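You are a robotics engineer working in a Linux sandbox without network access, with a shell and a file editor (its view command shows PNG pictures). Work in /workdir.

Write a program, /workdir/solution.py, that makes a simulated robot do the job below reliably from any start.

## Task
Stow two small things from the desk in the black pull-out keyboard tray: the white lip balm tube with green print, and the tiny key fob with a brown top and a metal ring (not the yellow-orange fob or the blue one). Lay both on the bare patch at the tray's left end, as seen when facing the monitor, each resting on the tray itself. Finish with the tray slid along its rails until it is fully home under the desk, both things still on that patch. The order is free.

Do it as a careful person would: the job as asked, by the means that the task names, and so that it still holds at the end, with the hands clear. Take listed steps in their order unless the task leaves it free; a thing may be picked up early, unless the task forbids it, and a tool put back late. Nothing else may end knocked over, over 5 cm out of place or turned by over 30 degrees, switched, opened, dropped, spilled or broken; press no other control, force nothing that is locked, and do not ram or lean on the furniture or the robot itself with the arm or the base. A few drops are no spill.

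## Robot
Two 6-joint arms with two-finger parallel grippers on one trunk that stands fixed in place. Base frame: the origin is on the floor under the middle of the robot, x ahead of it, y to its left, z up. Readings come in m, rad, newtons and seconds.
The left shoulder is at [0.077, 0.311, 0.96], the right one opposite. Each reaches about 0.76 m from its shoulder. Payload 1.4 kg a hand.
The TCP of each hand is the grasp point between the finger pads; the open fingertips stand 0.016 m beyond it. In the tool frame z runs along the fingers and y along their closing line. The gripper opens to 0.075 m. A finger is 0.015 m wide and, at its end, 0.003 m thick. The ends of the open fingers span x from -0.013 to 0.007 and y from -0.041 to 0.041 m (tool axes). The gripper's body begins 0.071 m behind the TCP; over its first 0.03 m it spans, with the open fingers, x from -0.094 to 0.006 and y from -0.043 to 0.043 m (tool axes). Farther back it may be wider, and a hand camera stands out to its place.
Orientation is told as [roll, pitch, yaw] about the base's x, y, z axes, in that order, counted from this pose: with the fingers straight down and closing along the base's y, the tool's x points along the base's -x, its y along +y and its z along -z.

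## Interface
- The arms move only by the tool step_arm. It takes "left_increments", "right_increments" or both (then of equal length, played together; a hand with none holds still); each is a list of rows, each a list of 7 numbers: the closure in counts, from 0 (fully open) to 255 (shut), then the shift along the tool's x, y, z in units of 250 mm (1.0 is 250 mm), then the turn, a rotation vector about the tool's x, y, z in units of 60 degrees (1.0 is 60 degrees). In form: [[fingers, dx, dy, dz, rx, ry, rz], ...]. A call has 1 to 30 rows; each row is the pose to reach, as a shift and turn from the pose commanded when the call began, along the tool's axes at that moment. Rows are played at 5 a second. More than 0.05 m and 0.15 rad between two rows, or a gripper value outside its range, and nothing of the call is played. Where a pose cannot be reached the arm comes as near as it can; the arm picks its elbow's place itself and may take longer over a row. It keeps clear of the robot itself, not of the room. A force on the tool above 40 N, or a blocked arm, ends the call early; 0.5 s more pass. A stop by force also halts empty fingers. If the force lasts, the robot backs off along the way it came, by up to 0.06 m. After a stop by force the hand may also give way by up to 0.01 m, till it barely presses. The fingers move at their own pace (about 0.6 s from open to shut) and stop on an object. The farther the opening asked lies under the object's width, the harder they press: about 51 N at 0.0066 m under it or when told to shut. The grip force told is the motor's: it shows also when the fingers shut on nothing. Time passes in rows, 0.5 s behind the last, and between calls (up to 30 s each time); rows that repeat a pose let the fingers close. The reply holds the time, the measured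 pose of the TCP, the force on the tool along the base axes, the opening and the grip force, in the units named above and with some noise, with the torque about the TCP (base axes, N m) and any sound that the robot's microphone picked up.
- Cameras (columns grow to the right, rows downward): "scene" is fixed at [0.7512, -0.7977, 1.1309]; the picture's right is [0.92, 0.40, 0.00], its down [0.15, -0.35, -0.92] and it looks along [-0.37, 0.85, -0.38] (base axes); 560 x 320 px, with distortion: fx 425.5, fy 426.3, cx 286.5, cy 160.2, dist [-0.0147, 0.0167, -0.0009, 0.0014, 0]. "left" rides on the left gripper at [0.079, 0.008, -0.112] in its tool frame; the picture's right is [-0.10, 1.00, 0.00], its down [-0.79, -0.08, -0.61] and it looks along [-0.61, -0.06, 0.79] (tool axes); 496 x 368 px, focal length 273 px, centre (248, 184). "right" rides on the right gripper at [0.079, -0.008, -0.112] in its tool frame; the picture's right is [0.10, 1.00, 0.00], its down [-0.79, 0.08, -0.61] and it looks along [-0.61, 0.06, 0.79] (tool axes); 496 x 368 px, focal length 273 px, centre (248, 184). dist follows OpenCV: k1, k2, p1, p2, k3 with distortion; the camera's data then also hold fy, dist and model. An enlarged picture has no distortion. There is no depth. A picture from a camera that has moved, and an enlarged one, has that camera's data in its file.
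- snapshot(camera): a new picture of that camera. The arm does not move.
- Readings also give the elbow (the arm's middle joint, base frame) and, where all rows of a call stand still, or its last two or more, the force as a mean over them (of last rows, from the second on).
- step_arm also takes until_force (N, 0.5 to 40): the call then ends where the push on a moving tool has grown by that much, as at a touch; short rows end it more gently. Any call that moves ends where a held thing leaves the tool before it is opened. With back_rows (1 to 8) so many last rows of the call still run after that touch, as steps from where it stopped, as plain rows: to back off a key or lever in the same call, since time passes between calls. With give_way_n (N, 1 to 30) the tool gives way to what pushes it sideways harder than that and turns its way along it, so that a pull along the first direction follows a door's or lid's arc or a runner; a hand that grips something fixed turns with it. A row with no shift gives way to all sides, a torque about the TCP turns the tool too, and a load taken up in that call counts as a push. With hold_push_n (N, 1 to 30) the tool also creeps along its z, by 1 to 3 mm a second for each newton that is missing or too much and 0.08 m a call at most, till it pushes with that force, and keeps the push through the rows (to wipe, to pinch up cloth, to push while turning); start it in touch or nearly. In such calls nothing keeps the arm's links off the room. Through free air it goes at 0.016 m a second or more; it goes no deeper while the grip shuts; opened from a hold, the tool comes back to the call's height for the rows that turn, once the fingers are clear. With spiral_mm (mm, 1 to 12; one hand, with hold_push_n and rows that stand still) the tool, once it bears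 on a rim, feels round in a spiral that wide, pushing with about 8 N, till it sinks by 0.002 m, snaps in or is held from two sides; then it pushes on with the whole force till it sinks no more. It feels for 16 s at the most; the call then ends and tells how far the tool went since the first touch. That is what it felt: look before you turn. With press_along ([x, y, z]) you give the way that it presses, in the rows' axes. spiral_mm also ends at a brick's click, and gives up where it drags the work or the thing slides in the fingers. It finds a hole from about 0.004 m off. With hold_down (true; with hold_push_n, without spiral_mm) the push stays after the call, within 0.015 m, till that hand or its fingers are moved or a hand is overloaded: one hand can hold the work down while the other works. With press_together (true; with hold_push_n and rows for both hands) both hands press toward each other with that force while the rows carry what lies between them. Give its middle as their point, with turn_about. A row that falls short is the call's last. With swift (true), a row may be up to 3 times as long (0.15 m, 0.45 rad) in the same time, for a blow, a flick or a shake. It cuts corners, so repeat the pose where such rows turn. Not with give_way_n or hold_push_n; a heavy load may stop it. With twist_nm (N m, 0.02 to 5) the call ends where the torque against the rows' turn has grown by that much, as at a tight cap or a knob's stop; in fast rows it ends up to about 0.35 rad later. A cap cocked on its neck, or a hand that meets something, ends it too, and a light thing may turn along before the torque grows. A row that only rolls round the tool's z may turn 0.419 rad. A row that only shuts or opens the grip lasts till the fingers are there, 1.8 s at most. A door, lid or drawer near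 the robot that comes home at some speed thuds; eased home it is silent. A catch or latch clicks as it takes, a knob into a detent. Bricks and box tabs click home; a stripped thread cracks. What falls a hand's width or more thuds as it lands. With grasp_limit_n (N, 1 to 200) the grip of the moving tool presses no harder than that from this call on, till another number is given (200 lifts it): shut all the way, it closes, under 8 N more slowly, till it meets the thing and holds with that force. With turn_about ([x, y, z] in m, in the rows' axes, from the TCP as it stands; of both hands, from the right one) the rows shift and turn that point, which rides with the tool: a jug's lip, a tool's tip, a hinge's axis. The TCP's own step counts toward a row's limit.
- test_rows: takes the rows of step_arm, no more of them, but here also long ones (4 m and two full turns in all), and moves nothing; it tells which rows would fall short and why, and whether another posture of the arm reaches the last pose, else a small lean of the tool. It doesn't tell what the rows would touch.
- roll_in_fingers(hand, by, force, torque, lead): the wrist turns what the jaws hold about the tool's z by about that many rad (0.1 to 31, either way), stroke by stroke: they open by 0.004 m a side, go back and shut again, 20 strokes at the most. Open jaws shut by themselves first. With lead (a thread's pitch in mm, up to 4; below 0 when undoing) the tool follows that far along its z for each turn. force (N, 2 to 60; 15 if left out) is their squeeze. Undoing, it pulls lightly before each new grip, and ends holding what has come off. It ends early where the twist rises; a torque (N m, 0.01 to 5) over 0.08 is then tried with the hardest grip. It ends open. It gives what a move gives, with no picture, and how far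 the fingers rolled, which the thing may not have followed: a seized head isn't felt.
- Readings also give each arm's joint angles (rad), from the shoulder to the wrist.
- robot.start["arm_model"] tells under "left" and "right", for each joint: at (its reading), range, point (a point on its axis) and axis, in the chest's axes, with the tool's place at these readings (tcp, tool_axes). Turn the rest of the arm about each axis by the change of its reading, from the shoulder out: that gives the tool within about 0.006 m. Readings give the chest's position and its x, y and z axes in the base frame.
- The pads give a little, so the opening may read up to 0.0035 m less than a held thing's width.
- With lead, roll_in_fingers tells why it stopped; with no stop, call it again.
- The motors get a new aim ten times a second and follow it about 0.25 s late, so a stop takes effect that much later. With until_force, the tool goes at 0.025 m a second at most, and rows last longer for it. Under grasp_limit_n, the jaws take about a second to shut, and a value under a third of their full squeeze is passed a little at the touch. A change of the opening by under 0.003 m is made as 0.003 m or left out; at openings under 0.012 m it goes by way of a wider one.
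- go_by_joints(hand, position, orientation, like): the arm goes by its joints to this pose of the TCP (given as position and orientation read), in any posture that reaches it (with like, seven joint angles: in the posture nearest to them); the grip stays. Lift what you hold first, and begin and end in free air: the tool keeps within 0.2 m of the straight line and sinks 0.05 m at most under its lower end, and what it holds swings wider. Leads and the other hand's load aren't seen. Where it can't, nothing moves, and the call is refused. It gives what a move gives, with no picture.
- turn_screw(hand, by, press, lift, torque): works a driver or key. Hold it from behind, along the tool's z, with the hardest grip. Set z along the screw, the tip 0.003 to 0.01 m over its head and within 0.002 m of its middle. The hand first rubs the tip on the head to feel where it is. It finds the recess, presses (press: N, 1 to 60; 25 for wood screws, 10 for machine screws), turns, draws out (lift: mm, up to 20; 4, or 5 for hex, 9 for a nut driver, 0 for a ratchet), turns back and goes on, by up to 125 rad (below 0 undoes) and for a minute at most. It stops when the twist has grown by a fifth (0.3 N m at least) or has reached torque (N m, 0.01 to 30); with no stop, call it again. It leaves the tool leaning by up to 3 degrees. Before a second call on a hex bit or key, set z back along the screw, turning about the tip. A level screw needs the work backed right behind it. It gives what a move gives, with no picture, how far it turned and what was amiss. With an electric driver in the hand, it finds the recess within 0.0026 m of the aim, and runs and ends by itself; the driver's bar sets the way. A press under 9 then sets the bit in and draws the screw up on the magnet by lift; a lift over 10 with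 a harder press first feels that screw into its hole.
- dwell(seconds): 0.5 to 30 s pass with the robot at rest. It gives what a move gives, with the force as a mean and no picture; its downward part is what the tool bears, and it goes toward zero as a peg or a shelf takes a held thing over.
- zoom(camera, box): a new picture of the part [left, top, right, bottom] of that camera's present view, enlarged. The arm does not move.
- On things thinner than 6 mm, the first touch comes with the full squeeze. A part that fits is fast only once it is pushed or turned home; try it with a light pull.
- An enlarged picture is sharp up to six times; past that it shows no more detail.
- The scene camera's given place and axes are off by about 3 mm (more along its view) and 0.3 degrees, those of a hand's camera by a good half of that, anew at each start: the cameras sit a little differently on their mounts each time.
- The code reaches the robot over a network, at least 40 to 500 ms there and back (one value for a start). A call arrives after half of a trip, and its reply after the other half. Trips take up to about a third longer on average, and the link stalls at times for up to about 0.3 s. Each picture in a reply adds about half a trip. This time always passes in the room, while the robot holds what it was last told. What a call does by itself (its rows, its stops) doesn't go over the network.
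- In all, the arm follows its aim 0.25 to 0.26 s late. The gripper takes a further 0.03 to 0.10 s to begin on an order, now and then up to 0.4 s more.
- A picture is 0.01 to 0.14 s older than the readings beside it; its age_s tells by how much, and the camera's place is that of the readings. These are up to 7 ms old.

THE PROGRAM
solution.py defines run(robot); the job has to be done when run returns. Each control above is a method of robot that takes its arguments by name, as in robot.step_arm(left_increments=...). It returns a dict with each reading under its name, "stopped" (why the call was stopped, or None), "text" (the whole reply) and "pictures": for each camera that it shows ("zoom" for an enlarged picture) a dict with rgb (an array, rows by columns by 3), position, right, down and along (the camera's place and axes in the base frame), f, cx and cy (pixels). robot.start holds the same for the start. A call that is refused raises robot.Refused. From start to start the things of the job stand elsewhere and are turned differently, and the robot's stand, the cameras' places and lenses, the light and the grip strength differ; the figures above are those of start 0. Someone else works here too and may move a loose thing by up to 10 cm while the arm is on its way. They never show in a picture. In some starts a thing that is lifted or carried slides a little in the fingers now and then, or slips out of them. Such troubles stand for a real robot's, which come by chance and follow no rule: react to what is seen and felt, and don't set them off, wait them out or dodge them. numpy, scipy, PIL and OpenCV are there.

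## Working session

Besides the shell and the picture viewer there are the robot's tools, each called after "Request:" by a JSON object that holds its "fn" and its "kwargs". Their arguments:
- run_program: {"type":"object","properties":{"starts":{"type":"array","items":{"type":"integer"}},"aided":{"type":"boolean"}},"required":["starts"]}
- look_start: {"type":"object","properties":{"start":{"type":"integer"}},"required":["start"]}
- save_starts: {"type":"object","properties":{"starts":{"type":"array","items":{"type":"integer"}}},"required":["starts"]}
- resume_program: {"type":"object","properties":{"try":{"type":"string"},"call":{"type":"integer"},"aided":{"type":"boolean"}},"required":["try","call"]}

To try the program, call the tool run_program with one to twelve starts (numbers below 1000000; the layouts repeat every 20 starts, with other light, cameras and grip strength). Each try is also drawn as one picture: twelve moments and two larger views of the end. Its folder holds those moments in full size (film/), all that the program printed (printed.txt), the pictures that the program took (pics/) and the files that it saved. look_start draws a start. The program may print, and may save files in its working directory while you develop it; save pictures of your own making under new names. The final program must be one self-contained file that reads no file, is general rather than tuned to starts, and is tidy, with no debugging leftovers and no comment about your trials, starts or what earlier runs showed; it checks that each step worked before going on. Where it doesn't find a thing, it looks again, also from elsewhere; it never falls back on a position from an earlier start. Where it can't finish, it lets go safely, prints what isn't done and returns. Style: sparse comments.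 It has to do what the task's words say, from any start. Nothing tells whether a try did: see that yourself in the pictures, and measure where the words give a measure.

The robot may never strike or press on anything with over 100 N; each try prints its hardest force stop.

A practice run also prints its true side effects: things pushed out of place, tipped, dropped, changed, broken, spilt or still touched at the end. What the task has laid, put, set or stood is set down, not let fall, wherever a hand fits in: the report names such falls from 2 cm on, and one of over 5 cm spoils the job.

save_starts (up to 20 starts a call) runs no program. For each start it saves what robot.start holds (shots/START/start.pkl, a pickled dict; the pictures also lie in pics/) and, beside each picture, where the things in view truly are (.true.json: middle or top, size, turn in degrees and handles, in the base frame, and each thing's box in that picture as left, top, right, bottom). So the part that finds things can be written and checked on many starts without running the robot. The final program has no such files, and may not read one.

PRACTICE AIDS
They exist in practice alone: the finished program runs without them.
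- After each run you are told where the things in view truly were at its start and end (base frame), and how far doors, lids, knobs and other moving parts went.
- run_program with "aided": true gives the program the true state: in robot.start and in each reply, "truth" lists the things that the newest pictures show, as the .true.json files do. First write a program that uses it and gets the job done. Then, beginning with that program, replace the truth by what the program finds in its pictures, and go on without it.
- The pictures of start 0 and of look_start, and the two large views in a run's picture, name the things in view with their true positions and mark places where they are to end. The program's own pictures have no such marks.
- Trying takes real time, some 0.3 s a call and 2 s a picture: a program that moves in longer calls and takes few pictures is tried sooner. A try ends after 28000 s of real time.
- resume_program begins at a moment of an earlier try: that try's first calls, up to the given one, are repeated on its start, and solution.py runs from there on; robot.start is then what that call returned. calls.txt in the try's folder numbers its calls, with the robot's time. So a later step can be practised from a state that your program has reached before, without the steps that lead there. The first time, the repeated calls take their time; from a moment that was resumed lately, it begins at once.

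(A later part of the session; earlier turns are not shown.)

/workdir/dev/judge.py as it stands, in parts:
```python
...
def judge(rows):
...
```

Request:
{"fn": "run_program", "kwargs": {"starts": [7010,7011,7012,7013,7014,7015,7016,7017,7018,7019]}}

```text
start 7010: the program ran to its end; ended at 224 s after 156 calls; force stops 0; side effects: none; picture: runs/055_start7010/film.png
truly, at the start (base frame, m): lip balm middle [0.396, 0.169, 0.715], turned -45.0 degrees; keyboard tray top [0.416, -0.048, 0.568], turned -45.0 degrees; brown key fob middle [0.436, 0.284, 0.712], turned 82.0 degrees; keyboard tray middle [0.643, -0.213, 0.558], slid to 0.24 (shut 0.0, open 0.24); brown key fob's button middle [0.428, 0.297, 0.72], slid to -0.0 (shut 0.0, open 0.004); microphone boom swivel middle [0.444, 0.512, 0.977], turned to -0.0 degrees (shut 0.0, open 60.0); microphone boom middle [0.471, 0.527, 1.003], turned to -0.0 degrees (shut 0.0, open 35.0); white remote's on button middle [0.538, 0.248, 0.723], slid to -0.0 (shut 0.0, open 0.001); lip balm cap middle [0.378, 0.15, 0.715], turned -45.0 degrees; white remote's cooler button middle [0.552, 0.234, 0.723], slid to -0.0 (shut 0.0, open 0.001); white remote's warmer button middle [0.558, 0.251, 0.723], slid to -0.0 (shut 0.0, open 0.001); white remote's mode button middle [0.572, 0.237, 0.723], slid to -0.0 (shut 0.0, open 0.001); left speaker grille middle [0.662, 0.394, 0.849], turned -44.0 degrees; white remote control middle [0.588, 0.232, 0.715], turned 72.0 degrees; microphone stand middle [0.465, 0.527, 0.834], turned -45.0 degrees; left ctrl key middle [0.426, -0.146, 0.593], slid to -0.0 (shut 0.0, open 0.004)
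truly, at the end (base frame, m): lip balm middle [0.547, 0.12, 0.576], turned -45.0 degrees; brown key fob middle [0.561, 0.074, 0.573], turned 43.0 degrees; keyboard tray middle [0.813, -0.044, 0.558], slid to 0.0 (shut 0.0, open 0.24); space key middle [0.679, -0.061, 0.593], slid to -0.0 (shut 0.0, open 0.004); left Alt key middle [0.629, -0.011, 0.593], slid to -0.0 (shut 0.0, open 0.004); system key middle [0.612, 0.006, 0.593], slid to -0.0 (shut 0.0, open 0.004); right Alt key middle [0.729, -0.112, 0.593], slid to -0.0 (shut 0.0, open 0.004); left ctrl key middle [0.596, 0.023, 0.593], slid to -0.0 (shut 0.0, open 0.004); V key middle [0.678, -0.033, 0.594], slid to -0.0 (shut 0.0, open 0.004); C key middle [0.664, -0.019, 0.594], slid to -0.0 (shut 0.0, open 0.004); B key middle [0.691, -0.046, 0.594], slid to -0.0 (shut 0.0, open 0.004); X key middle [0.651, -0.006, 0.594], slid to -0.0 (shut 0.0, open 0.004); N key middle [0.704, -0.06, 0.594], slid to -0.0 (shut 0.0, open 0.004); Z key middle [0.638, 0.008, 0.594], slid to -0.0 (shut 0.0, open 0.004); M key middle [0.718, -0.073, 0.594], slid to -0.0 (shut 0.0, open 0.004); Fn key middle [0.746, -0.129, 0.593], slid to -0.0 (shut 0.0, open 0.004)
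truly, parts that move: keyboard tray slides from 0 (shut) to 240 (open) mm: 240 at the start, -0 to 240 on the way, 0 at the end; brown key fob's button slides from 0 (shut) to 4 (open) mm: -0 at the start, -0 to -0 on the way, -0 at the end; microphone boom swivel turns from 0 (shut) to 60 (open) degrees: -0 at the start, -0 to -0 on the way, -0 at the end; microphone boom turns from 0 (shut) to 35 (open) degrees: -0 at the start, -0 to -0 on the way, -0 at the end; white remote's on button slides from 0 (shut) to 1 (open) mm: -0 at the start, -0 to -0 on the way, -0 at the end; white remote's cooler button slides from 0 (shut) to 1 (open) mm: -0 at the start, -0 to -0 on the way, -0 at the end; white remote's warmer button slides from 0 (shut) to 1 (open) mm: -0 at the start, -0 to -0 on the way, -0 at the end; white remote's mode button slides from 0 (shut) to 1 (open) mm: -0 at the start, -0 to -0 on the way, -0 at the end
Done: the key fob and the lip balm lie on the patch, and the tray is home.

start 7011: the program ran to its end; ended at 238 s after 151 calls; force stops 0; side effects: none; picture: runs/055_start7011/film.png
truly, at the start (base frame, m): lip balm middle [0.432, 0.205, 0.715], turned -45.0 degrees; keyboard tray top [0.451, -0.013, 0.568], turned -45.0 degrees; brown key fob middle [0.414, 0.402, 0.712], turned -111.0 degrees; keyboard tray middle [0.678, -0.178, 0.558], slid to 0.24 (shut 0.0, open 0.24); brown key fob's button middle [0.419, 0.387, 0.72], slid to -0.0 (shut 0.0, open 0.004); lip balm cap middle [0.413, 0.186, 0.715], turned -45.0 degrees; white remote's on button middle [0.573, 0.283, 0.723], slid to -0.0 (shut 0.0, open 0.001); microphone boom swivel middle [0.479, 0.547, 0.977], turned to -0.0 degrees (shut 0.0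, open 60.0); white remote's cooler button middle [0.588, 0.269, 0.723], slid to -0.0 (shut 0.0, open 0.001); white remote's warmer button middle [0.593, 0.286, 0.723], slid to -0.0 (shut 0.0, open 0.001); white remote's mode button middle [0.608, 0.272, 0.723], slid to -0.0 (shut 0.0, open 0.001); microphone boom middle [0.506, 0.563, 1.003], turned to -0.0 degrees (shut 0.0, open 35.0); white remote control middle [0.624, 0.267, 0.715], turned 72.0 degrees; microphone stand middle [0.501, 0.562, 0.834], turned -45.0 degrees; left speaker grille middle [0.697, 0.429, 0.849], turned -44.0 degrees; left clamp knob middle [0.477, 0.127, 0.637], turned to 0.0 degrees (shut 0.0, open 90.0)
truly, at the end (base frame, m): lip balm middle [0.582, 0.149, 0.576], turned -50.0 degrees; brown key fob middle [0.593, 0.11, 0.573], turned -30.0 degrees; keyboard tray middle [0.848, -0.008, 0.558], slid to -0.0 (shut 0.0, open 0.24); left clamp knob middle [0.477, 0.127, 0.637], turned to 0.0 degrees (shut 0.0, open 90.0); left ctrl key middle [0.631, 0.059, 0.593], slid to -0.0 (shut 0.0, open 0.004); lip balm cap middle [0.562, 0.131, 0.576], turned -50.0 degrees; system key middle [0.648, 0.042, 0.593], slid to -0.0 (shut 0.0, open 0.004); left Alt key middle [0.664, 0.025, 0.593], slid to -0.0 (shut 0.0, open 0.004); brown key fob's button middle [0.608, 0.113, 0.581], slid to -0.0 (shut 0.0, open 0.004); left shift key middle [0.651, 0.065, 0.594], slid to -0.0 (shut 0.0, open 0.004); caps lock key middle [0.661, 0.082, 0.595], slid to -0.0 (shut 0.0, open 0.004); A key middle [0.68, 0.063, 0.595], slid to -0.0 (shut 0.0, open 0.004); space key middle [0.715, -0.026, 0.593], slid to -0.0 (shut 0.0, open 0.004); S key middle [0.693, 0.05, 0.595], slid to -0.0 (shut 0.0, open 0.004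); Tab key middle [0.673, 0.097, 0.597], slid to -0.0 (shut 0.0, open 0.004); Q key middle [0.69, 0.08, 0.597], slid to -0.0 (shut 0.0, open 0.004)
truly, parts that move: keyboard tray slides from 0 (shut) to 240 (open) mm: 240 at the start, -0 to 240 on the way, -0 at the end; brown key fob's button slides from 0 (shut) to 4 (open) mm: -0 at the start, -0 to -0 on the way, -0 at the end; white remote's on button slides from 0 (shut) to 1 (open) mm: -0 at the start, -0 to -0 on the way, -0 at the end; microphone boom swivel turns from 0 (shut) to 60 (open) degrees: -0 at the start, -0 to -0 on the way, -0 at the end; white remote's cooler button slides from 0 (shut) to 1 (open) mm: -0 at the start, -0 to -0 on the way, -0 at the end; white remote's warmer button slides from 0 (shut) to 1 (open) mm: -0 at the start, -0 to -0 on the way, -0 at the end; white remote's mode button slides from 0 (shut) to 1 (open) mm: -0 at the start, -0 to -0 on the way, -0 at the end; microphone boom turns from 0 (shut) to 35 (open) degrees: -0 at the start, -0 to -0 on the way, -0 at the end
Done: the key fob and the lip balm lie on the patch, and the tray is home.

start 7012: the program ran to its end; ended at 319 s after 192 calls; force stops 0; side effects: none; picture: runs/055_start7012/film.png
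truly, at the start (base frame, m): lip balm middle [0.361, 0.134, 0.715], turned -45.0 degrees; keyboard tray top [0.381, -0.083, 0.568], turned -45.0 degrees; brown key fob middle [0.367, 0.346, 0.712], turned -133.0 degrees; keyboard tray middle [0.608, -0.249, 0.558], slid to 0.24 (shut 0.0, open 0.24); lip balm cap middle [0.342, 0.115, 0.715], turned -45.0 degrees; white remote's on button middle [0.503, 0.213, 0.723], slid to -0.0 (shut 0.0, open 0.001); white remote's cooler button middle [0.517, 0.199, 0.723], slid to -0.0 (shut 0.0, open 0.001); brown key fob's button middle [0.367, 0.33, 0.72], slid to -0.0 (shut 0.0, open 0.004); white remote's warmer button middle [0.523, 0.215, 0.723], slid to -0.0 (shut 0.0, open 0.001); white remote's mode button middle [0.537, 0.202, 0.723], slid to -0.0 (shut 0.0, open 0.001); white remote control middle [0.553, 0.196, 0.715], turned 72.0 degrees; left speaker grille middle [0.626, 0.359, 0.849], turned -44.0 degrees; microphone boom middle [0.436, 0.492, 1.003], turned to -0.0 degrees (shut 0.0, open 35.0); left clamp knob middle [0.407, 0.056, 0.637], turned to 0.0 degrees (shut 0.0, open 90.0); microphone stand middle [0.43, 0.491, 0.834], turned -45.0 degrees; tick key middle [0.443, -0.127, 0.598], slid to -0.0 (shut 0.0, open 0.004)
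truly, at the end (base frame, m): lip balm middle [0.516, 0.087, 0.576], turned -48.0 degrees; keyboard tray top [0.55, 0.086, 0.568], turned -45.0 degrees; brown key fob middle [0.573, 0.072, 0.573], turned -170.0 degrees; keyboard tray middle [0.777, -0.079, 0.558], slid to 0.0 (shut 0.0, open 0.24); space key middle [0.644, -0.097, 0.593], slid to -0.0 (shut 0.0, open 0.004); right Alt key middle [0.694, -0.147, 0.593], slid to -0.0 (shut 0.0, open 0.004); left Alt key middle [0.594, -0.046, 0.593], slid to -0.0 (shut 0.0, open 0.004); Fn key middle [0.711, -0.164, 0.593], slid to -0.0 (shut 0.0, open 0.004); N key middle [0.669, -0.095, 0.594], slid to -0.0 (shut 0.0, open 0.004); B key middle [0.656, -0.082, 0.594], slid to -0.0 (shut 0.0, open 0.004); V key middle [0.642, -0.068, 0.594], slid to -0.0 (shut 0.0, open 0.004); system key middle [0.577, -0.029, 0.593], slid to -0.0 (shut 0.0, open 0.004); C key middle [0.629, -0.055, 0.594], slid to -0.0 (shut 0.0, open 0.004); menu key middle [0.727, -0.181, 0.593], slid to -0.0 (shut 0.0, open 0.004); X key middle [0.616, -0.041, 0.594], slid to -0.0 (shut 0.0, open 0.004); left ctrl key middle [0.56, -0.012, 0.593], slid to -0.0 (shut 0.0, open 0.004)
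truly, parts that move: keyboard tray slides from 0 (shut) to 240 (open) mm: 240 at the start, -0 to 240 on the way, 0 at the end; white remote's on button slides from 0 (shut) to 1 (open) mm: -0 at the start, -0 to -0 on the way, -0 at the end; white remote's cooler button slides from 0 (shut) to 1 (open) mm: -0 at the start, -0 to -0 on the way, -0 at the end; brown key fob's button slides from 0 (shut) to 4 (open) mm: -0 at the start, -0 to -0 on the way, -0 at the end; white remote's warmer button slides from 0 (shut) to 1 (open) mm: -0 at the start, -0 to -0 on the way, -0 at the end; white remote's mode button slides from 0 (shut) to 1 (open) mm: -0 at the start, -0 to -0 on the way, -0 at the end; microphone boom turns from 0 (shut) to 35 (open) degrees: -0 at the start, -0 to -0 on the way, -0 at the end; left clamp knob turns from 0 (shut) to 90 (open) degrees: 0 at the start, 0 to 0 on the way, 0 at the end
Done: the key fob and the lip balm lie on the patch, and the tray is home.

start 7013: the program ran to its end; ended at 321 s after 176 calls; force stops 0; side effects: none; picture: runs/055_start7013/film.png
truly, at the start (base frame, m): lip balm middle [0.432, 0.134, 0.715], turned -45.0 degrees; keyboard tray top [0.451, -0.083, 0.568], turned -45.0 degrees; brown key fob middle [0.513, 0.259, 0.712], turned -134.0 degrees; keyboard tray middle [0.678, -0.249, 0.558], slid to 0.24 (shut 0.0, open 0.24); lip balm cap middle [0.413, 0.115, 0.715], turned -45.0 degrees; brown key fob's button middle [0.512, 0.243, 0.72], slid to -0.0 (shut 0.0, open 0.004); white remote's on button middle [0.573, 0.213, 0.723], slid to -0.0 (shut 0.0, open 0.001); white remote's cooler button middle [0.588, 0.199, 0.723], slid to -0.0 (shut 0.0, open 0.001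); white remote's warmer button middle [0.593, 0.216, 0.723], slid to -0.0 (shut 0.0, open 0.001); white remote's mode button middle [0.608, 0.202, 0.723], slid to -0.0 (shut 0.0, open 0.001); left clamp knob middle [0.477, 0.056, 0.637], turned to 0.0 degrees (shut 0.0, open 90.0); white remote control middle [0.624, 0.197, 0.715], turned 72.0 degrees; microphone boom swivel middle [0.479, 0.477, 0.977], turned to -0.0 degrees (shut 0.0, open 60.0); microphone boom wing knob middle [0.458, 0.497, 0.979], turned to 0.0 degrees (shut 0.0, open 90.0); microphone boom middle [0.506, 0.492, 1.003], turned to -0.0 degrees (shut 0.0, open 35.0); left ctrl key middle [0.462, -0.182, 0.593], slid to -0.0 (shut 0.0, open 0.004)
truly, at the end (base frame, m): lip balm middle [0.582, 0.087, 0.576], turned -46.0 degrees; brown key fob middle [0.603, 0.051, 0.573], turned -164.0 degrees; keyboard tray middle [0.848, -0.079, 0.558], slid to 0.0 (shut 0.0, open 0.24); system key middle [0.648, -0.029, 0.593], slid to -0.0 (shut 0.0, open 0.004); left ctrl key middle [0.631, -0.012, 0.593], slid to -0.0 (shut 0.0, open 0.004); left Alt key middle [0.664, -0.046, 0.593], slid to -0.0 (shut 0.0, open 0.004); left shift key middle [0.651, -0.005, 0.594], slid to -0.0 (shut 0.0, open 0.004); space key middle [0.715, -0.096, 0.593], slid to -0.0 (shut 0.0, open 0.004); Z key middle [0.673, -0.027, 0.594], slid to -0.0 (shut 0.0, open 0.004); brown key fob's button middle [0.595, 0.037, 0.581], slid to -0.0 (shut 0.0, open 0.004); X key middle [0.686, -0.041, 0.594], slid to -0.0 (shut 0.0, open 0.004); left clamp knob middle [0.477, 0.056, 0.637], turned to 0.0 degrees (shut 0.0, open 90.0); C key middle [0.7, -0.054, 0.594], slid to -0.0 (shut 0.0, open 0.004); V key middle [0.713, -0.068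, 0.594], slid to -0.0 (shut 0.0, open 0.004); lip balm cap middle [0.563, 0.068, 0.576], turned -46.0 degrees; B key middle [0.726, -0.081, 0.594], slid to -0.0 (shut 0.0, open 0.004)
truly, parts that move: keyboard tray slides from 0 (shut) to 240 (open) mm: 240 at the start, -0 to 240 on the way, 0 at the end; brown key fob's button slides from 0 (shut) to 4 (open) mm: -0 at the start, -0 to -0 on the way, -0 at the end; white remote's on button slides from 0 (shut) to 1 (open) mm: -0 at the start, -0 to -0 on the way, -0 at the end; white remote's cooler button slides from 0 (shut) to 1 (open) mm: -0 at the start, -0 to -0 on the way, -0 at the end; white remote's warmer button slides from 0 (shut) to 1 (open) mm: -0 at the start, -0 to -0 on the way, -0 at the end; white remote's mode button slides from 0 (shut) to 1 (open) mm: -0 at the start, -0 to -0 on the way, -0 at the end; left clamp knob turns from 0 (shut) to 90 (open) degrees: 0 at the start, 0 to 0 on the way, 0 at the end; microphone boom swivel turns from 0 (shut) to 60 (open) degrees: -0 at the start, -0 to -0 on the way, -0 at the end
Done: the key fob and the lip balm lie on the patch, and the tray is home.

start 7014: the program ran to its end; ended at 263 s after 159 calls; force stops 0; side effects: none; picture: runs/055_start7014/film.png
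truly, at the start (base frame, m): lip balm middle [0.467, 0.099, 0.715], turned -45.0 degrees; keyboard tray top [0.487, -0.119, 0.568], turned -45.0 degrees; brown key fob middle [0.416, 0.157, 0.712], turned -26.0 degrees; keyboard tray middle [0.714, -0.284, 0.558], slid to 0.24 (shut 0.0, open 0.24); microphone boom swivel middle [0.514, 0.441, 0.977], turned to -0.0 degrees (shut 0.0, open 60.0); microphone boom middle [0.542, 0.457, 1.003], turned to -0.0 degrees (shut 0.0, open 35.0); microphone stand middle [0.536, 0.456, 0.834], turned -45.0 degrees; microphone lead loop middle [0.626, 0.6, 0.995]; lip balm cap middle [0.448, 0.079, 0.715], turned -45.0 degrees; brown key fob's button middle [0.431, 0.161, 0.72], slid to -0.0 (shut 0.0, open 0.004); left ctrl key middle [0.497, -0.217, 0.593], slid to -0.0 (shut 0.0, open 0.004); microphone middle [0.696, 0.598, 1.02], turned to -0.0 degrees (shut 0.0, open 30.0)
truly, at the end (base frame, m): lip balm middle [0.619, 0.049, 0.576], turned 118.0 degrees; brown key fob middle [0.645, 0.015, 0.573], turned -167.0 degrees; keyboard tray middle [0.883, -0.114, 0.558], slid to 0.0 (shut 0.0, open 0.24); left clamp knob middle [0.513, 0.021, 0.637], turned to 0.0 degrees (shut 0.0, open 90.0); left ctrl key middle [0.666, -0.048, 0.593], slid to -0.0 (shut 0.0, open 0.004); system key middle [0.683, -0.064, 0.593], slid to -0.0 (shut 0.0, open 0.004); left Alt key middle [0.7, -0.081, 0.593], slid to -0.0 (shut 0.0, open 0.004); brown key fob's button middle [0.636, 0.002, 0.581], slid to -0.0 (shut 0.0, open 0.004); left shift key middle [0.687, -0.041, 0.594], slid to -0.0 (shut 0.0, open 0.004); lip balm cap middle [0.595, 0.036, 0.576], turned 118.0 degrees; space key middle [0.75, -0.132, 0.593], slid to -0.0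 (shut 0.0, open 0.004); caps lock key middle [0.697, -0.024, 0.595], slid to -0.0 (shut 0.0, open 0.004); A key middle [0.715, -0.043, 0.595], slid to -0.0 (shut 0.0, open 0.004); S key middle [0.729, -0.056, 0.595], slid to -0.0 (shut 0.0, open 0.004); Tab key middle [0.709, -0.009, 0.597], slid to -0.0 (shut 0.0, open 0.004); Q key middle [0.725, -0.026, 0.597], slid to -0.0 (shut 0.0, open 0.004)
truly, parts that move: keyboard tray slides from 0 (shut) to 240 (open) mm: 240 at the start, -0 to 240 on the way, 0 at the end; microphone boom swivel turns from 0 (shut) to 60 (open) degrees: -0 at the start, -0 to -0 on the way, -0 at the end; microphone boom turns from 0 (shut) to 35 (open) degrees: -0 at the start, -0 to -0 on the way, -0 at the end; brown key fob's button slides from 0 (shut) to 4 (open) mm: -0 at the start, -0 to -0 on the way, -0 at the end; left ctrl key slides from 0 (shut) to 4 (open) mm: -0 at the start, -0 to -0 on the way, -0 at the end; microphone turns from 0 (shut) to 30 (open) degrees: -0 at the start, -0 to -0 on the way, -0 at the end; left shift key slides from 0 (shut) to 4 (open) mm: -0 at the start, -0 to -0 on the way, -0 at the end; caps lock key slides from 0 (shut) to 4 (open) mm: -0 at the start, -0 to -0 on the way, -0 at the end
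Done: the key fob and the lip balm lie on the patch, and the tray is home.

start 7015: the program ran to its end; ended at 231 s after 152 calls; force stops 0; side effects: none; picture: runs/055_start7015/film.png
truly, at the start (base frame, m): lip balm middle [0.432, 0.134, 0.715], turned -45.0 degrees; keyboard tray top [0.451, -0.083, 0.568], turned -45.0 degrees; brown key fob middle [0.462, 0.283, 0.712], turned -168.0 degrees; keyboard tray middle [0.678, -0.249, 0.558], slid to 0.24 (shut 0.0, open 0.24); lip balm cap middle [0.413, 0.115, 0.715], turned -45.0 degrees; left ctrl key middle [0.461, -0.182, 0.593], slid to -0.0 (shut 0.0, open 0.004); left shift key middle [0.482, -0.175, 0.594], slid to -0.0 (shut 0.0, open 0.004); caps lock key middle [0.492, -0.158, 0.595], slid to -0.0 (shut 0.0, open 0.004); system key middle [0.478, -0.199, 0.593], slid to -0.0 (shut 0.0, open 0.004); Tab key middle [0.504, -0.143, 0.597], slid to -0.0 (shut 0.0, open 0.004); tick key middle [0.514, -0.127, 0.598], slid to -0.0 (shut 0.0, open 0.004); A key middle [0.51, -0.177, 0.595], slid to -0.0 (shut 0.0, open 0.004); Z key middle [0.503, -0.197, 0.594], slid to -0.0 (shut 0.0, open 0.004); left Alt key middle [0.495, -0.216, 0.593], slid to -0.0 (shut 0.0, open 0.004); brown key fob's button middle [0.453, 0.271, 0.72], slid to -0.0 (shut 0.0, open 0.004); Q key middle [0.52, -0.16, 0.597], slid to -0.0 (shut 0.0, open 0.004)
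truly, at the end (base frame, m): lip balm middle [0.58, 0.086, 0.576], turned -51.0 degrees; keyboard tray top [0.621, 0.086, 0.568], turned -45.0 degrees; brown key fob middle [0.606, 0.039, 0.573], turned 31.0 degrees; keyboard tray middle [0.848, -0.079, 0.558], slid to 0.0 (shut 0.0, open 0.24); system key middle [0.648, -0.029, 0.593], slid to -0.0 (shut 0.0, open 0.004); left ctrl key middle [0.631, -0.012, 0.593], slid to -0.0 (shut 0.0, open 0.004); left Alt key middle [0.664, -0.046, 0.593], slid to -0.0 (shut 0.0, open 0.004); left shift key middle [0.651, -0.006, 0.594], slid to -0.0 (shut 0.0, open 0.004); Z key middle [0.673, -0.028, 0.594], slid to -0.0 (shut 0.0, open 0.004); space key middle [0.715, -0.097, 0.593], slid to -0.0 (shut 0.0, open 0.004); X key middle [0.686, -0.041, 0.594], slid to -0.0 (shut 0.0, open 0.004); left clamp knob middle [0.477, 0.056, 0.637], turned to 0.0 degrees (shut 0.0, open 90.0); C key middle [0.7, -0.055, 0.594], slid to -0.0 (shut 0.0, open 0.004); V key middle [0.713, -0.068, 0.594], slid to -0.0 (shut 0.0, open 0.004); lip balm cap middle [0.56, 0.069, 0.576], turned -51.0 degrees; caps lock key middle [0.661, 0.011, 0.595], slid to -0.0 (shut 0.0, open 0.004)
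truly, parts that move: keyboard tray slides from 0 (shut) to 240 (open) mm: 240 at the start, -0 to 240 on the way, 0 at the end; left ctrl key slides from 0 (shut) to 4 (open) mm: -0 at the start, -0 to -0 on the way, -0 at the end; left shift key slides from 0 (shut) to 4 (open) mm: -0 at the start, -0 to -0 on the way, -0 at the end; caps lock key slides from 0 (shut) to 4 (open) mm: -0 at the start, -0 to -0 on the way, -0 at the end; system key slides from 0 (shut) to 4 (open) mm: -0 at the start, -0 to -0 on the way, -0 at the end; Tab key slides from 0 (shut) to 4 (open) mm: -0 at the start, -0 to -0 on the way, -0 at the end; tick key slides from 0 (shut) to 4 (open) mm: -0 at the start, -0 to -0 on the way, -0 at the end; A key slides from 0 (shut) to 4 (open) mm: -0 at the start, -0 to -0 on the way, -0 at the end
Done: the key fob and the lip balm lie on the patch, and the tray is home.

start 7016: the program ran to its end; ended at 347 s after 178 calls; force stops 0; side effects: none; picture: runs/055_start7016/film.png
truly, at the start (base frame, m): lip balm middle [0.467, 0.169, 0.715], turned -45.0 degrees; keyboard tray top [0.487, -0.048, 0.568], turned -45.0 degrees; brown key fob middle [0.411, 0.405, 0.712], turned -153.0 degrees; keyboard tray middle [0.714, -0.213, 0.558], slid to 0.24 (shut 0.0, open 0.24); lip balm cap middle [0.448, 0.15, 0.715], turned -45.0 degrees; brown key fob's button middle [0.405, 0.39, 0.72], slid to -0.0 (shut 0.0, open 0.004); white remote's on button middle [0.609, 0.248, 0.723], slid to -0.0 (shut 0.0, open 0.001); left clamp knob middle [0.513, 0.091, 0.637], turned to 0.0 degrees (shut 0.0, open 90.0); white remote's cooler button middle [0.623, 0.234, 0.723], slid to -0.0 (shut 0.0, open 0.001); left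 ctrl key middle [0.497, -0.146, 0.593], slid to -0.0 (shut 0.0, open 0.004); microphone boom swivel middle [0.514, 0.512, 0.977], turned to -0.0 degrees (shut 0.0, open 60.0); left shift key middle [0.517, -0.14, 0.594], slid to -0.0 (shut 0.0, open 0.004); caps lock key middle [0.527, -0.123, 0.595], slid to -0.0 (shut 0.0, open 0.004); Tab key middle [0.539, -0.108, 0.597], slid to -0.0 (shut 0.0, open 0.004); system key middle [0.514, -0.163, 0.593], slid to -0.0 (shut 0.0, open 0.004); tick key middle [0.549, -0.091, 0.598], slid to -0.0 (shut 0.0, open 0.004)
truly, at the end (base frame, m): lip balm middle [0.617, 0.11, 0.576], turned -50.0 degrees; keyboard tray top [0.656, 0.122, 0.568], turned -45.0 degrees; brown key fob middle [0.623, 0.07, 0.573], turned -26.0 degrees; keyboard tray middle [0.883, -0.044, 0.558], slid to 0.0 (shut 0.0, open 0.24); left clamp knob middle [0.513, 0.091, 0.637], turned to 0.0 degrees (shut 0.0, open 90.0); lip balm cap middle [0.597, 0.092, 0.576], turned -50.0 degrees; left ctrl key middle [0.666, 0.023, 0.593], slid to -0.0 (shut 0.0, open 0.004); system key middle [0.683, 0.006, 0.593], slid to -0.0 (shut 0.0, open 0.004); brown key fob's button middle [0.639, 0.074, 0.581], slid to -0.0 (shut 0.0, open 0.004); left Alt key middle [0.7, -0.011, 0.593], slid to -0.0 (shut 0.0, open 0.004); left shift key middle [0.686, 0.029, 0.594], slid to -0.0 (shut 0.0, open 0.004); Z key middle [0.708, 0.007, 0.594], slid to -0.0 (shut 0.0, open 0.004); X key middle [0.721, -0.006, 0.594], slid to -0.0 (shut 0.0, open 0.004); caps lock key middle [0.696, 0.046, 0.595], slid to -0.0 (shut 0.0, open 0.004); C key middle [0.735, -0.02, 0.594], slid to -0.0 (shut 0.0, open 0.004); A key middle [0.715, 0.028, 0.595], slid to -0.0 (shut 0.0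, open 0.004)
truly, parts that move: keyboard tray slides from 0 (shut) to 240 (open) mm: 240 at the start, -0 to 240 on the way, 0 at the end; brown key fob's button slides from 0 (shut) to 4 (open) mm: -0 at the start, -0 to -0 on the way, -0 at the end; white remote's on button slides from 0 (shut) to 1 (open) mm: -0 at the start, -0 to -0 on the way, -0 at the end; left clamp knob turns from 0 (shut) to 90 (open) degrees: 0 at the start, 0 to 0 on the way, 0 at the end; white remote's cooler button slides from 0 (shut) to 1 (open) mm: -0 at the start, -0 to -0 on the way, -0 at the end; left ctrl key slides from 0 (shut) to 4 (open) mm: -0 at the start, -0 to -0 on the way, -0 at the end; microphone boom swivel turns from 0 (shut) to 60 (open) degrees: -0 at the start, -0 to -0 on the way, -0 at the end; left shift key slides from 0 (shut) to 4 (open) mm: -0 at the start, -0 to -0 on the way, -0 at the end
Done: the key fob and the lip balm lie on the patch, and the tray is home.

start 7017: the program ran to its end; ended at 234 s after 181 calls; force stops 0; side effects: none; picture: runs/055_start7017/film.png
truly, at the start (base frame, m): lip balm middle [0.467, 0.099, 0.715], turned -45.0 degrees; keyboard tray top [0.487, -0.119, 0.568], turned -45.0 degrees; brown key fob middle [0.465, 0.256, 0.712], turned 95.0 degrees; keyboard tray middle [0.714, -0.284, 0.558], slid to 0.24 (shut 0.0, open 0.24); lip balm cap middle [0.448, 0.079, 0.715], turned -45.0 degrees; brown key fob's button middle [0.453, 0.267, 0.72], slid to -0.0 (shut 0.0, open 0.004); left ctrl key middle [0.497, -0.217, 0.593], slid to -0.0 (shut 0.0, open 0.004); left shift key middle [0.517, -0.211, 0.594], slid to -0.0 (shut 0.0, open 0.004); caps lock key middle [0.527,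 -0.194, 0.595], slid to -0.0 (shut 0.0, open 0.004); left clamp knob middle [0.513, 0.021, 0.637], turned to 0.0 degrees (shut 0.0, open 90.0); system key middle [0.514, -0.234, 0.593], slid to -0.0 (shut 0.0, open 0.004); Tab key middle [0.539, -0.179, 0.597], slid to -0.0 (shut 0.0, open 0.004); microphone boom swivel middle [0.514, 0.441, 0.977], turned to -0.0 degrees (shut 0.0, open 60.0); tick key middle [0.549, -0.162, 0.598], slid to -0.0 (shut 0.0, open 0.004); A key middle [0.546, -0.212, 0.595], slid to -0.0 (shut 0.0, open 0.004); Z key middle [0.539, -0.233, 0.594], slid to -0.0 (shut 0.0, open 0.004)
truly, at the end (base frame, m): lip balm middle [0.617, 0.053, 0.576], turned -48.0 degrees; brown key fob middle [0.632, 0.01, 0.573], turned 35.0 degrees; keyboard tray middle [0.883, -0.114, 0.558], slid to 0.0 (shut 0.0, open 0.24); left clamp knob middle [0.513, 0.021, 0.637], turned to 0.0 degrees (shut 0.0, open 90.0); left ctrl key middle [0.666, -0.048, 0.593], slid to -0.0 (shut 0.0, open 0.004); system key middle [0.683, -0.064, 0.593], slid to -0.0 (shut 0.0, open 0.004); left Alt key middle [0.7, -0.081, 0.593], slid to -0.0 (shut 0.0, open 0.004); lip balm cap middle [0.597, 0.035, 0.576], turned -48.0 degrees; left shift key middle [0.687, -0.041, 0.594], slid to -0.0 (shut 0.0, open 0.004); Z key middle [0.708, -0.063, 0.594], slid to -0.0 (shut 0.0, open 0.004); brown key fob's button middle [0.636, 0.026, 0.581], slid to -0.0 (shut 0.0, open 0.004); X key middle [0.722, -0.076, 0.594], slid to -0.0 (shut 0.0, open 0.004); caps lock key middle [0.697, -0.024, 0.595], slid to -0.0 (shut 0.0, open 0.004); C key middle [0.735, -0.09, 0.594], slid to -0.0 (shut 0.0, open 0.004); space key middle [0.75, -0.132, 0.593], slid to -0.0 (shut 0.0, open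 0.004); A key middle [0.715, -0.043, 0.595], slid to -0.0 (shut 0.0, open 0.004)
truly, parts that move: keyboard tray slides from 0 (shut) to 240 (open) mm: 240 at the start, -0 to 240 on the way, 0 at the end; brown key fob's button slides from 0 (shut) to 4 (open) mm: -0 at the start, -0 to -0 on the way, -0 at the end; left ctrl key slides from 0 (shut) to 4 (open) mm: -0 at the start, -0 to -0 on the way, -0 at the end; left shift key slides from 0 (shut) to 4 (open) mm: -0 at the start, -0 to -0 on the way, -0 at the end; caps lock key slides from 0 (shut) to 4 (open) mm: -0 at the start, -0 to -0 on the way, -0 at the end; left clamp knob turns from 0 (shut) to 90 (open) degrees: 0 at the start, 0 to 0 on the way, 0 at the end; system key slides from 0 (shut) to 4 (open) mm: -0 at the start, -0 to -0 on the way, -0 at the end; Tab key slides from 0 (shut) to 4 (open) mm: -0 at the start, -0 to -0 on the way, -0 at the end
Done: the key fob and the lip balm lie on the patch, and the tray is home.

start 7018: the program ran to its end; ended at 365 s after 226 calls; force stops 0; side effects: none; picture: runs/055_start7018/film.png
truly, at the start (base frame, m): lip balm middle [0.432, 0.134, 0.715], turned -45.0 degrees; keyboard tray top [0.451, -0.083, 0.568], turned -45.0 degrees; brown key fob middle [0.339, 0.251, 0.712], turned 44.0 degrees; keyboard tray middle [0.678, -0.249, 0.558], slid to 0.24 (shut 0.0, open 0.24); lip balm cap middle [0.413, 0.115, 0.715], turned -45.0 degrees; brown key fob's button middle [0.34, 0.267, 0.72], slid to -0.0 (shut 0.0, open 0.004); microphone boom swivel middle [0.479, 0.477, 0.977], turned to -0.0 degrees (shut 0.0, open 60.0); microphone boom wing knob middle [0.458, 0.497, 0.979], turned to 0.0 degrees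 (shut 0.0, open 90.0); microphone boom middle [0.506, 0.492, 1.003], turned to -0.0 degrees (shut 0.0, open 35.0); left clamp knob middle [0.477, 0.056, 0.637], turned to 0.0 degrees (shut 0.0, open 90.0); white remote control middle [0.624, 0.197, 0.715], turned 72.0 degrees; left ctrl key middle [0.462, -0.182, 0.593], slid to -0.0 (shut 0.0, open 0.004); left shift key middle [0.482, -0.175, 0.594], slid to -0.0 (shut 0.0, open 0.004); caps lock key middle [0.492, -0.158, 0.595], slid to -0.0 (shut 0.0, open 0.004)
truly, at the end (base frame, m): lip balm middle [0.582, 0.084, 0.576], turned 134.0 degrees; keyboard tray top [0.621, 0.087, 0.568], turned -45.0 degrees; brown key fob middle [0.601, 0.037, 0.573], turned 37.0 degrees; keyboard tray middle [0.848, -0.079, 0.558], slid to 0.0 (shut 0.0, open 0.24); left Alt key middle [0.665, -0.046, 0.593], slid to -0.0 (shut 0.0, open 0.004); system key middle [0.648, -0.029, 0.593], slid to -0.0 (shut 0.0, open 0.004); left ctrl key middle [0.631, -0.012, 0.593], slid to -0.0 (shut 0.0, open 0.004); space key middle [0.715, -0.096, 0.593], slid to -0.0 (shut 0.0, open 0.004); Z key middle [0.673, -0.027, 0.594], slid to -0.0 (shut 0.0, open 0.004); X key middle [0.686, -0.041, 0.594], slid to -0.0 (shut 0.0, open 0.004); left shift key middle [0.651, -0.005, 0.594], slid to -0.0 (shut 0.0, open 0.004); C key middle [0.7, -0.054, 0.594], slid to -0.0 (shut 0.0, open 0.004); V key middle [0.713, -0.068, 0.594], slid to -0.0 (shut 0.0, open 0.004); B key middle [0.726, -0.081, 0.594], slid to -0.0 (shut 0.0, open 0.004); N key middle [0.74, -0.095, 0.594], slid to -0.0 (shut 0.0, open 0.004); left clamp knob middle [0.477, 0.056, 0.637], turned to 0.0 degrees (shut 0.0, open 90.0)
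truly, parts that move: keyboard tray slides from 0 (shut) to 240 (open) mm: 240 at the start, -0 to 240 on the way, 0 at the end; brown key fob's button slides from 0 (shut) to 4 (open) mm: -0 at the start, -0 to -0 on the way, -0 at the end; microphone boom swivel turns from 0 (shut) to 60 (open) degrees: -0 at the start, -0 to -0 on the way, -0 at the end; microphone boom wing knob turns from 0 (shut) to 90 (open) degrees: 0 at the start, 0 to 0 on the way, 0 at the end; microphone boom turns from 0 (shut) to 35 (open) degrees: -0 at the start, -0 to -0 on the way, -0 at the end; left clamp knob turns from 0 (shut) to 90 (open) degrees: 0 at the start, 0 to 0 on the way, 0 at the end; left ctrl key slides from 0 (shut) to 4 (open) mm: -0 at the start, -0 to -0 on the way, -0 at the end; left shift key slides from 0 (shut) to 4 (open) mm: -0 at the start, -0 to -0 on the way, -0 at the end
Done: the key fob and the lip balm lie on the patch, and the tray is home.

start 7019: the program ran to its end; ended at 224 s after 159 calls; force stops 0; side effects: none; picture: runs/055_start7019/film.png
truly, at the start (base frame, m): lip balm middle [0.396, 0.099, 0.715], turned -45.0 degrees; keyboard tray top [0.416, -0.119, 0.568], turned -45.0 degrees; brown key fob middle [0.277, 0.255, 0.712], turned -51.0 degrees; keyboard tray middle [0.643, -0.284, 0.558], slid to 0.24 (shut 0.0, open 0.24); lip balm cap middle [0.378, 0.079, 0.715], turned -45.0 degrees; brown key fob's button middle [0.293, 0.253, 0.72], slid to -0.0 (shut 0.0, open 0.004); microphone boom swivel middle [0.444, 0.441, 0.977], turned to -0.0 degrees (shut 0.0, open 60.0); left clamp knob middle [0.442, 0.021, 0.637], turned to 0.0 degrees (shut 0.0, open 90.0); microphone boom wing knob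 middle [0.423, 0.462, 0.979], turned to 0.0 degrees (shut 0.0, open 90.0); left ctrl key middle [0.426, -0.217, 0.593], slid to -0.0 (shut 0.0, open 0.004); caps lock key middle [0.456, -0.194, 0.595], slid to -0.0 (shut 0.0, open 0.004); left shift key middle [0.446, -0.211, 0.594], slid to -0.0 (shut 0.0, open 0.004); Tab key middle [0.468, -0.179, 0.597], slid to -0.0 (shut 0.0, open 0.004); tick key middle [0.478, -0.162, 0.598], slid to -0.0 (shut 0.0, open 0.004); system key middle [0.443, -0.234, 0.593], slid to -0.0 (shut 0.0, open 0.004); microphone boom middle [0.471, 0.457, 1.003], turned to -0.0 degrees (shut 0.0, open 35.0)
truly, at the end (base frame, m): lip balm middle [0.549, 0.046, 0.576], turned -49.0 degrees; brown key fob middle [0.577, 0.019, 0.573], turned -166.0 degrees; keyboard tray middle [0.813, -0.114, 0.558], slid to 0.0 (shut 0.0, open 0.24); space key middle [0.679, -0.132, 0.593], slid to -0.0 (shut 0.0, open 0.004); left Alt key middle [0.629, -0.081, 0.593], slid to -0.0 (shut 0.0, open 0.004); system key middle [0.612, -0.064, 0.593], slid to -0.0 (shut 0.0, open 0.004); left ctrl key middle [0.596, -0.048, 0.593], slid to -0.0 (shut 0.0, open 0.004); right Alt key middle [0.729, -0.183, 0.593], slid to -0.0 (shut 0.0, open 0.004); Fn key middle [0.746, -0.2, 0.593], slid to -0.0 (shut 0.0, open 0.004); left shift key middle [0.616, -0.041, 0.594], slid to -0.0 (shut 0.0, open 0.004); menu key middle [0.763, -0.216, 0.593], slid to -0.0 (shut 0.0, open 0.004); A key middle [0.644, -0.043, 0.595], slid to -0.0 (shut 0.0, open 0.004); caps lock key middle [0.626, -0.024, 0.595], slid to -0.0 (shut 0.0, open 0.004); right ctrl key middle [0.779, -0.233, 0.593], slid to -0.0 (shut 0.0, open 0.004); E key middle [0.681, -0.053, 0.597], slid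 to -0.0 (shut 0.0, open 0.004); brown key fob's button middle [0.568, 0.006, 0.581], slid to -0.0 (shut 0.0, open 0.004)
truly, parts that move: keyboard tray slides from 0 (shut) to 240 (open) mm: 240 at the start, -0 to 240 on the way, 0 at the end; brown key fob's button slides from 0 (shut) to 4 (open) mm: -0 at the start, -0 to -0 on the way, -0 at the end; microphone boom swivel turns from 0 (shut) to 60 (open) degrees: -0 at the start, -0 to -0 on the way, -0 at the end; left clamp knob turns from 0 (shut) to 90 (open) degrees: 0 at the start, 0 to 0 on the way, 0 at the end; microphone boom wing knob turns from 0 (shut) to 90 (open) degrees: 0 at the start, 0 to 0 on the way, 0 at the end; left ctrl key slides from 0 (shut) to 4 (open) mm: -0 at the start, -0 to -0 on the way, -0 at the end; caps lock key slides from 0 (shut) to 4 (open) mm: -0 at the start, -0 to -0 on the way, -0 at the end; left shift key slides from 0 (shut) to 4 (open) mm: -0 at the start, -0 to -0 on the way, -0 at the end
Done: the key fob and the lip balm lie on the patch, and the tray is home.
```

```bash
cd /workdir && cmp solution.py dev/final_v6.py && echo same && wc -l solution.py && python3 -m py_compile solution.py && grep -nE "open\(|imread|imwrite|np\.load|pickle|truth" solution.py; cd dev && PYTHONPATH=.:.. python3 -c "from judge import judge; judge([(7010,(0.416,-0.048),(0.547,0.12),-45,(0.561,0.074),43),(7011,(0.451,-0.013),(0.582,0.149),-50,(0.593,0.11),-30),(7012,(0.381,-0.083),(0.516,0.087),-48,(0.573,0.072),-170),(7013,(0.451,-0.083),(0.582,0.087),-46,(0.603,0.051),-164),(7014,(0.487,-0.119),(0.619,0.049),-62,(0.645,0.015),-167),(7015,(0.451,-0.083),(0.58,0.086),-51,(0.606,0.039),31),(7016,(0.487,-0.048),(0.617,0.11),-50,(0.623,0.07),-26),(7017,(0.487,-0.119),(0.617,0.053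),-48,(0.632,0.01),35),(7018,(0.451,-0.083),(0.582,0.084),-46,(0.601,0.037),37),(7019,(0.416,-0.119),(0.549,0.046),-49,(0.577,0.019),-166)])"; cat judge.py; ls ../runs | tail -12
```

```text
same
1218 solution.py
7010 balm [-0.026 -0.029] margin 18 mm | fob [ 0.016 -0.051] margin 20 mm
7011 balm [-0.022 -0.033] margin 17 mm | fob [ 0.013 -0.053] margin 19 mm
7012 balm [-0.025 -0.024] margin 17 mm | fob [0.026 0.005] margin 14 mm
7013 balm [-0.028 -0.027] margin 16 mm | fob [ 0.013 -0.038] margin 26 mm
7014 balm [-0.025 -0.028] margin 7 mm | fob [ 0.017 -0.034] margin 22 mm
7015 balm [-0.028 -0.029] margin 12 mm | fob [ 0.023 -0.044] margin 17 mm
7016 balm [-0.02  -0.036] margin 13 mm | fob [ 0.013 -0.06 ] margin 10 mm
7017 balm [-0.03  -0.026] margin 12 mm | fob [ 0.011 -0.046] margin 24 mm
7018 balm [-0.025 -0.029] margin 18 mm | fob [ 0.021 -0.049] margin 17 mm
7019 balm [-0.023 -0.029] margin 19 mm | fob [ 0.016 -0.029] margin 23 mm
import numpy as np,sys
# start, start tray top, balm end, fob button end or None, fob middle, fob yaw
def judge(rows):
    for n,top,balm,byaw,fob,yaw in rows:
        c=np.array(top)+.1697
        def d(p): v=np.array(p)-c; return np.array([v[0]-v[1],v[0]+v[1]])/2**.5
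        a=np.radians(byaw+45); R=np.array([[np.cos(a),-np.sin(a)],[np.sin(a),np.cos(a)]])
        b=d(balm)+np.array([(x,y) for x in(-.008,.008) for y in(-.04,.03)])@R.T
        a=np.radians(yaw-45); R=np.array([[np.cos(a),-np.sin(a)],[np.sin(a),np.cos(a)]])
        foot=np.array([(-7.5,-7.5),(-7.5,7.5),(7.5,7.5),(16,4),(21,-29),(25.5,-25),(18.7,-27)])/1000-[.010,-.011]
        f=d(fob)+foot@R.T
        m=lambda p:(np.array([.052,.09])-np.abs(p)).min()*1000
        print(n,'balm',d(balm).round(3),f'margin {m(b):.0f} mm | fob',d(fob).round(3),f'margin {m(f):.0f} mm')
054_start7008
054_start7009
055_start7010
055_start7011
055_start7012
055_start7013
055_start7014
055_start7015
055_start7016
055_start7017
055_start7018
055_start7019
```

View /workdir/runs/055_start7014/film.png

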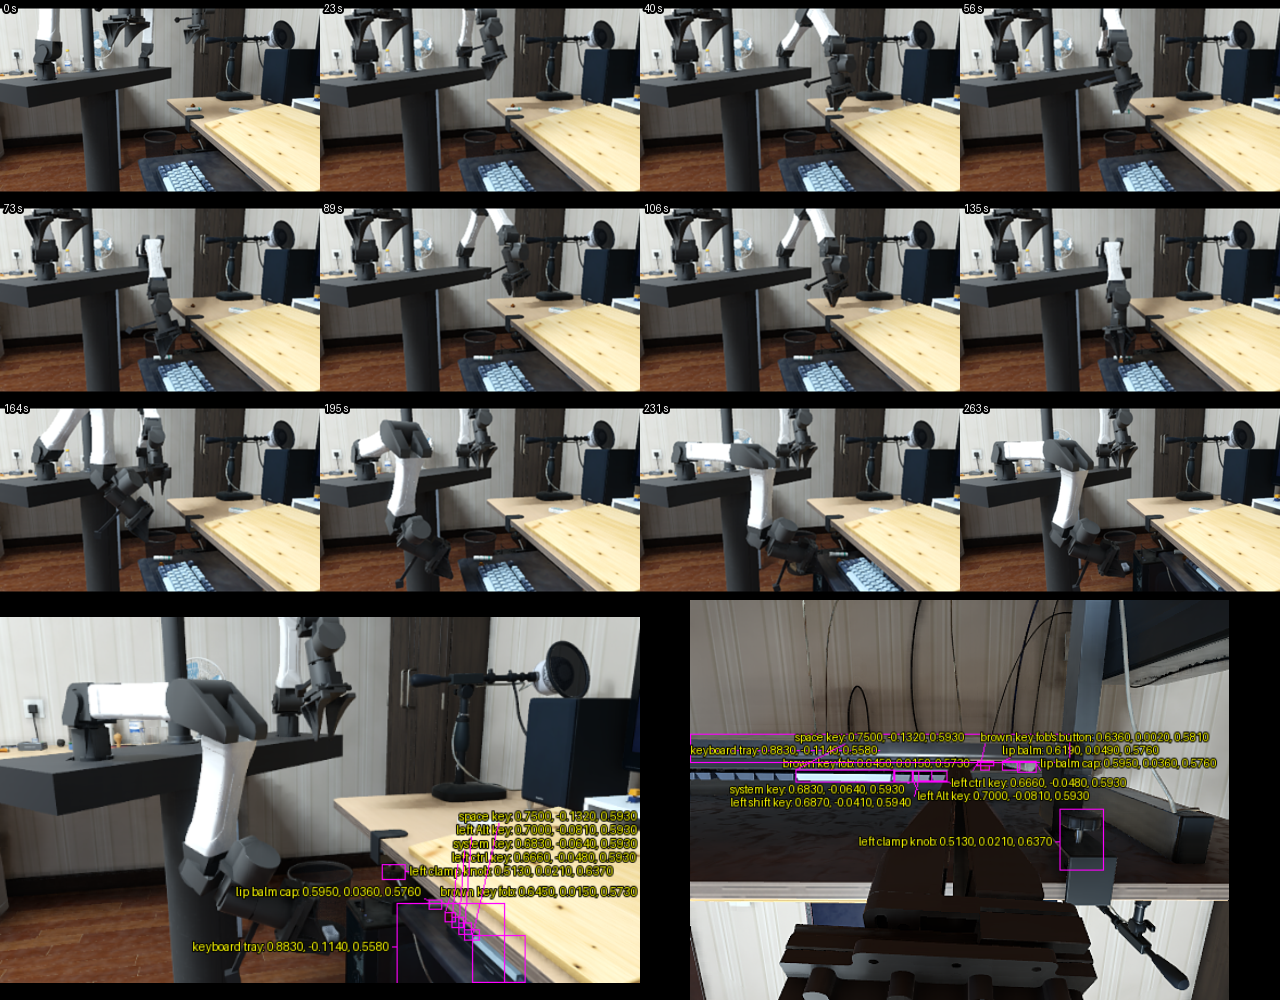

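```bash
cd /workdir/runs; for d in 054_start70* 055_start70*; do echo "$d: $(tail -n 3 $d/printed.txt | tr '\n' '|')"; done
```

```text
054_start7000: Done: the key fob and the lip balm lie on the patch, and the tray is home.|
054_start7001: Done: the key fob and the lip balm lie on the patch, and the tray is home.|
054_start7002: Done: the key fob and the lip balm lie on the patch, and the tray is home.|
054_start7003: Done: the key fob and the lip balm lie on the patch, and the tray is home.|
054_start7004: Done: the key fob and the lip balm lie on the patch, and the tray is home.|
054_start7005: Done: the key fob and the lip balm lie on the patch, and the tray is home.|
054_start7006: Done: the key fob and the lip balm lie on the patch, and the tray is home.|
054_start7007: Done: the key fob and the lip balm lie on the patch, and the tray is home.|
054_start7008: Done: the key fob and the lip balm lie on the patch, and the tray is home.|
054_start7009: Done: the key fob and the lip balm lie on the patch, and the tray is home.|
055_start7010: Done: the key fob and the lip balm lie on the patch, and the tray is home.|
055_start7011: Done: the key fob and the lip balm lie on the patch, and the tray is home.|
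055_start7012: Done: the key fob and the lip balm lie on the patch, and the tray is home.|
055_start7013: Done: the key fob and the lip balm lie on the patch, and the tray is home.|
055_start7014: Done: the key fob and the lip balm lie on the patch, and the tray is home.|
055_start7015: Done: the key fob and the lip balm lie on the patch, and the tray is home.|
055_start7016: Done: the key fob and the lip balm lie on the patch, and the tray is home.|
055_start7017: Done: the key fob and the lip balm lie on the patch, and the tray is home.|
055_start7018: Done: the key fob and the lip balm lie on the patch, and the tray is home.|
055_start7019: Done: the key fob and the lip balm lie on the patch, and the tray is home.|
```

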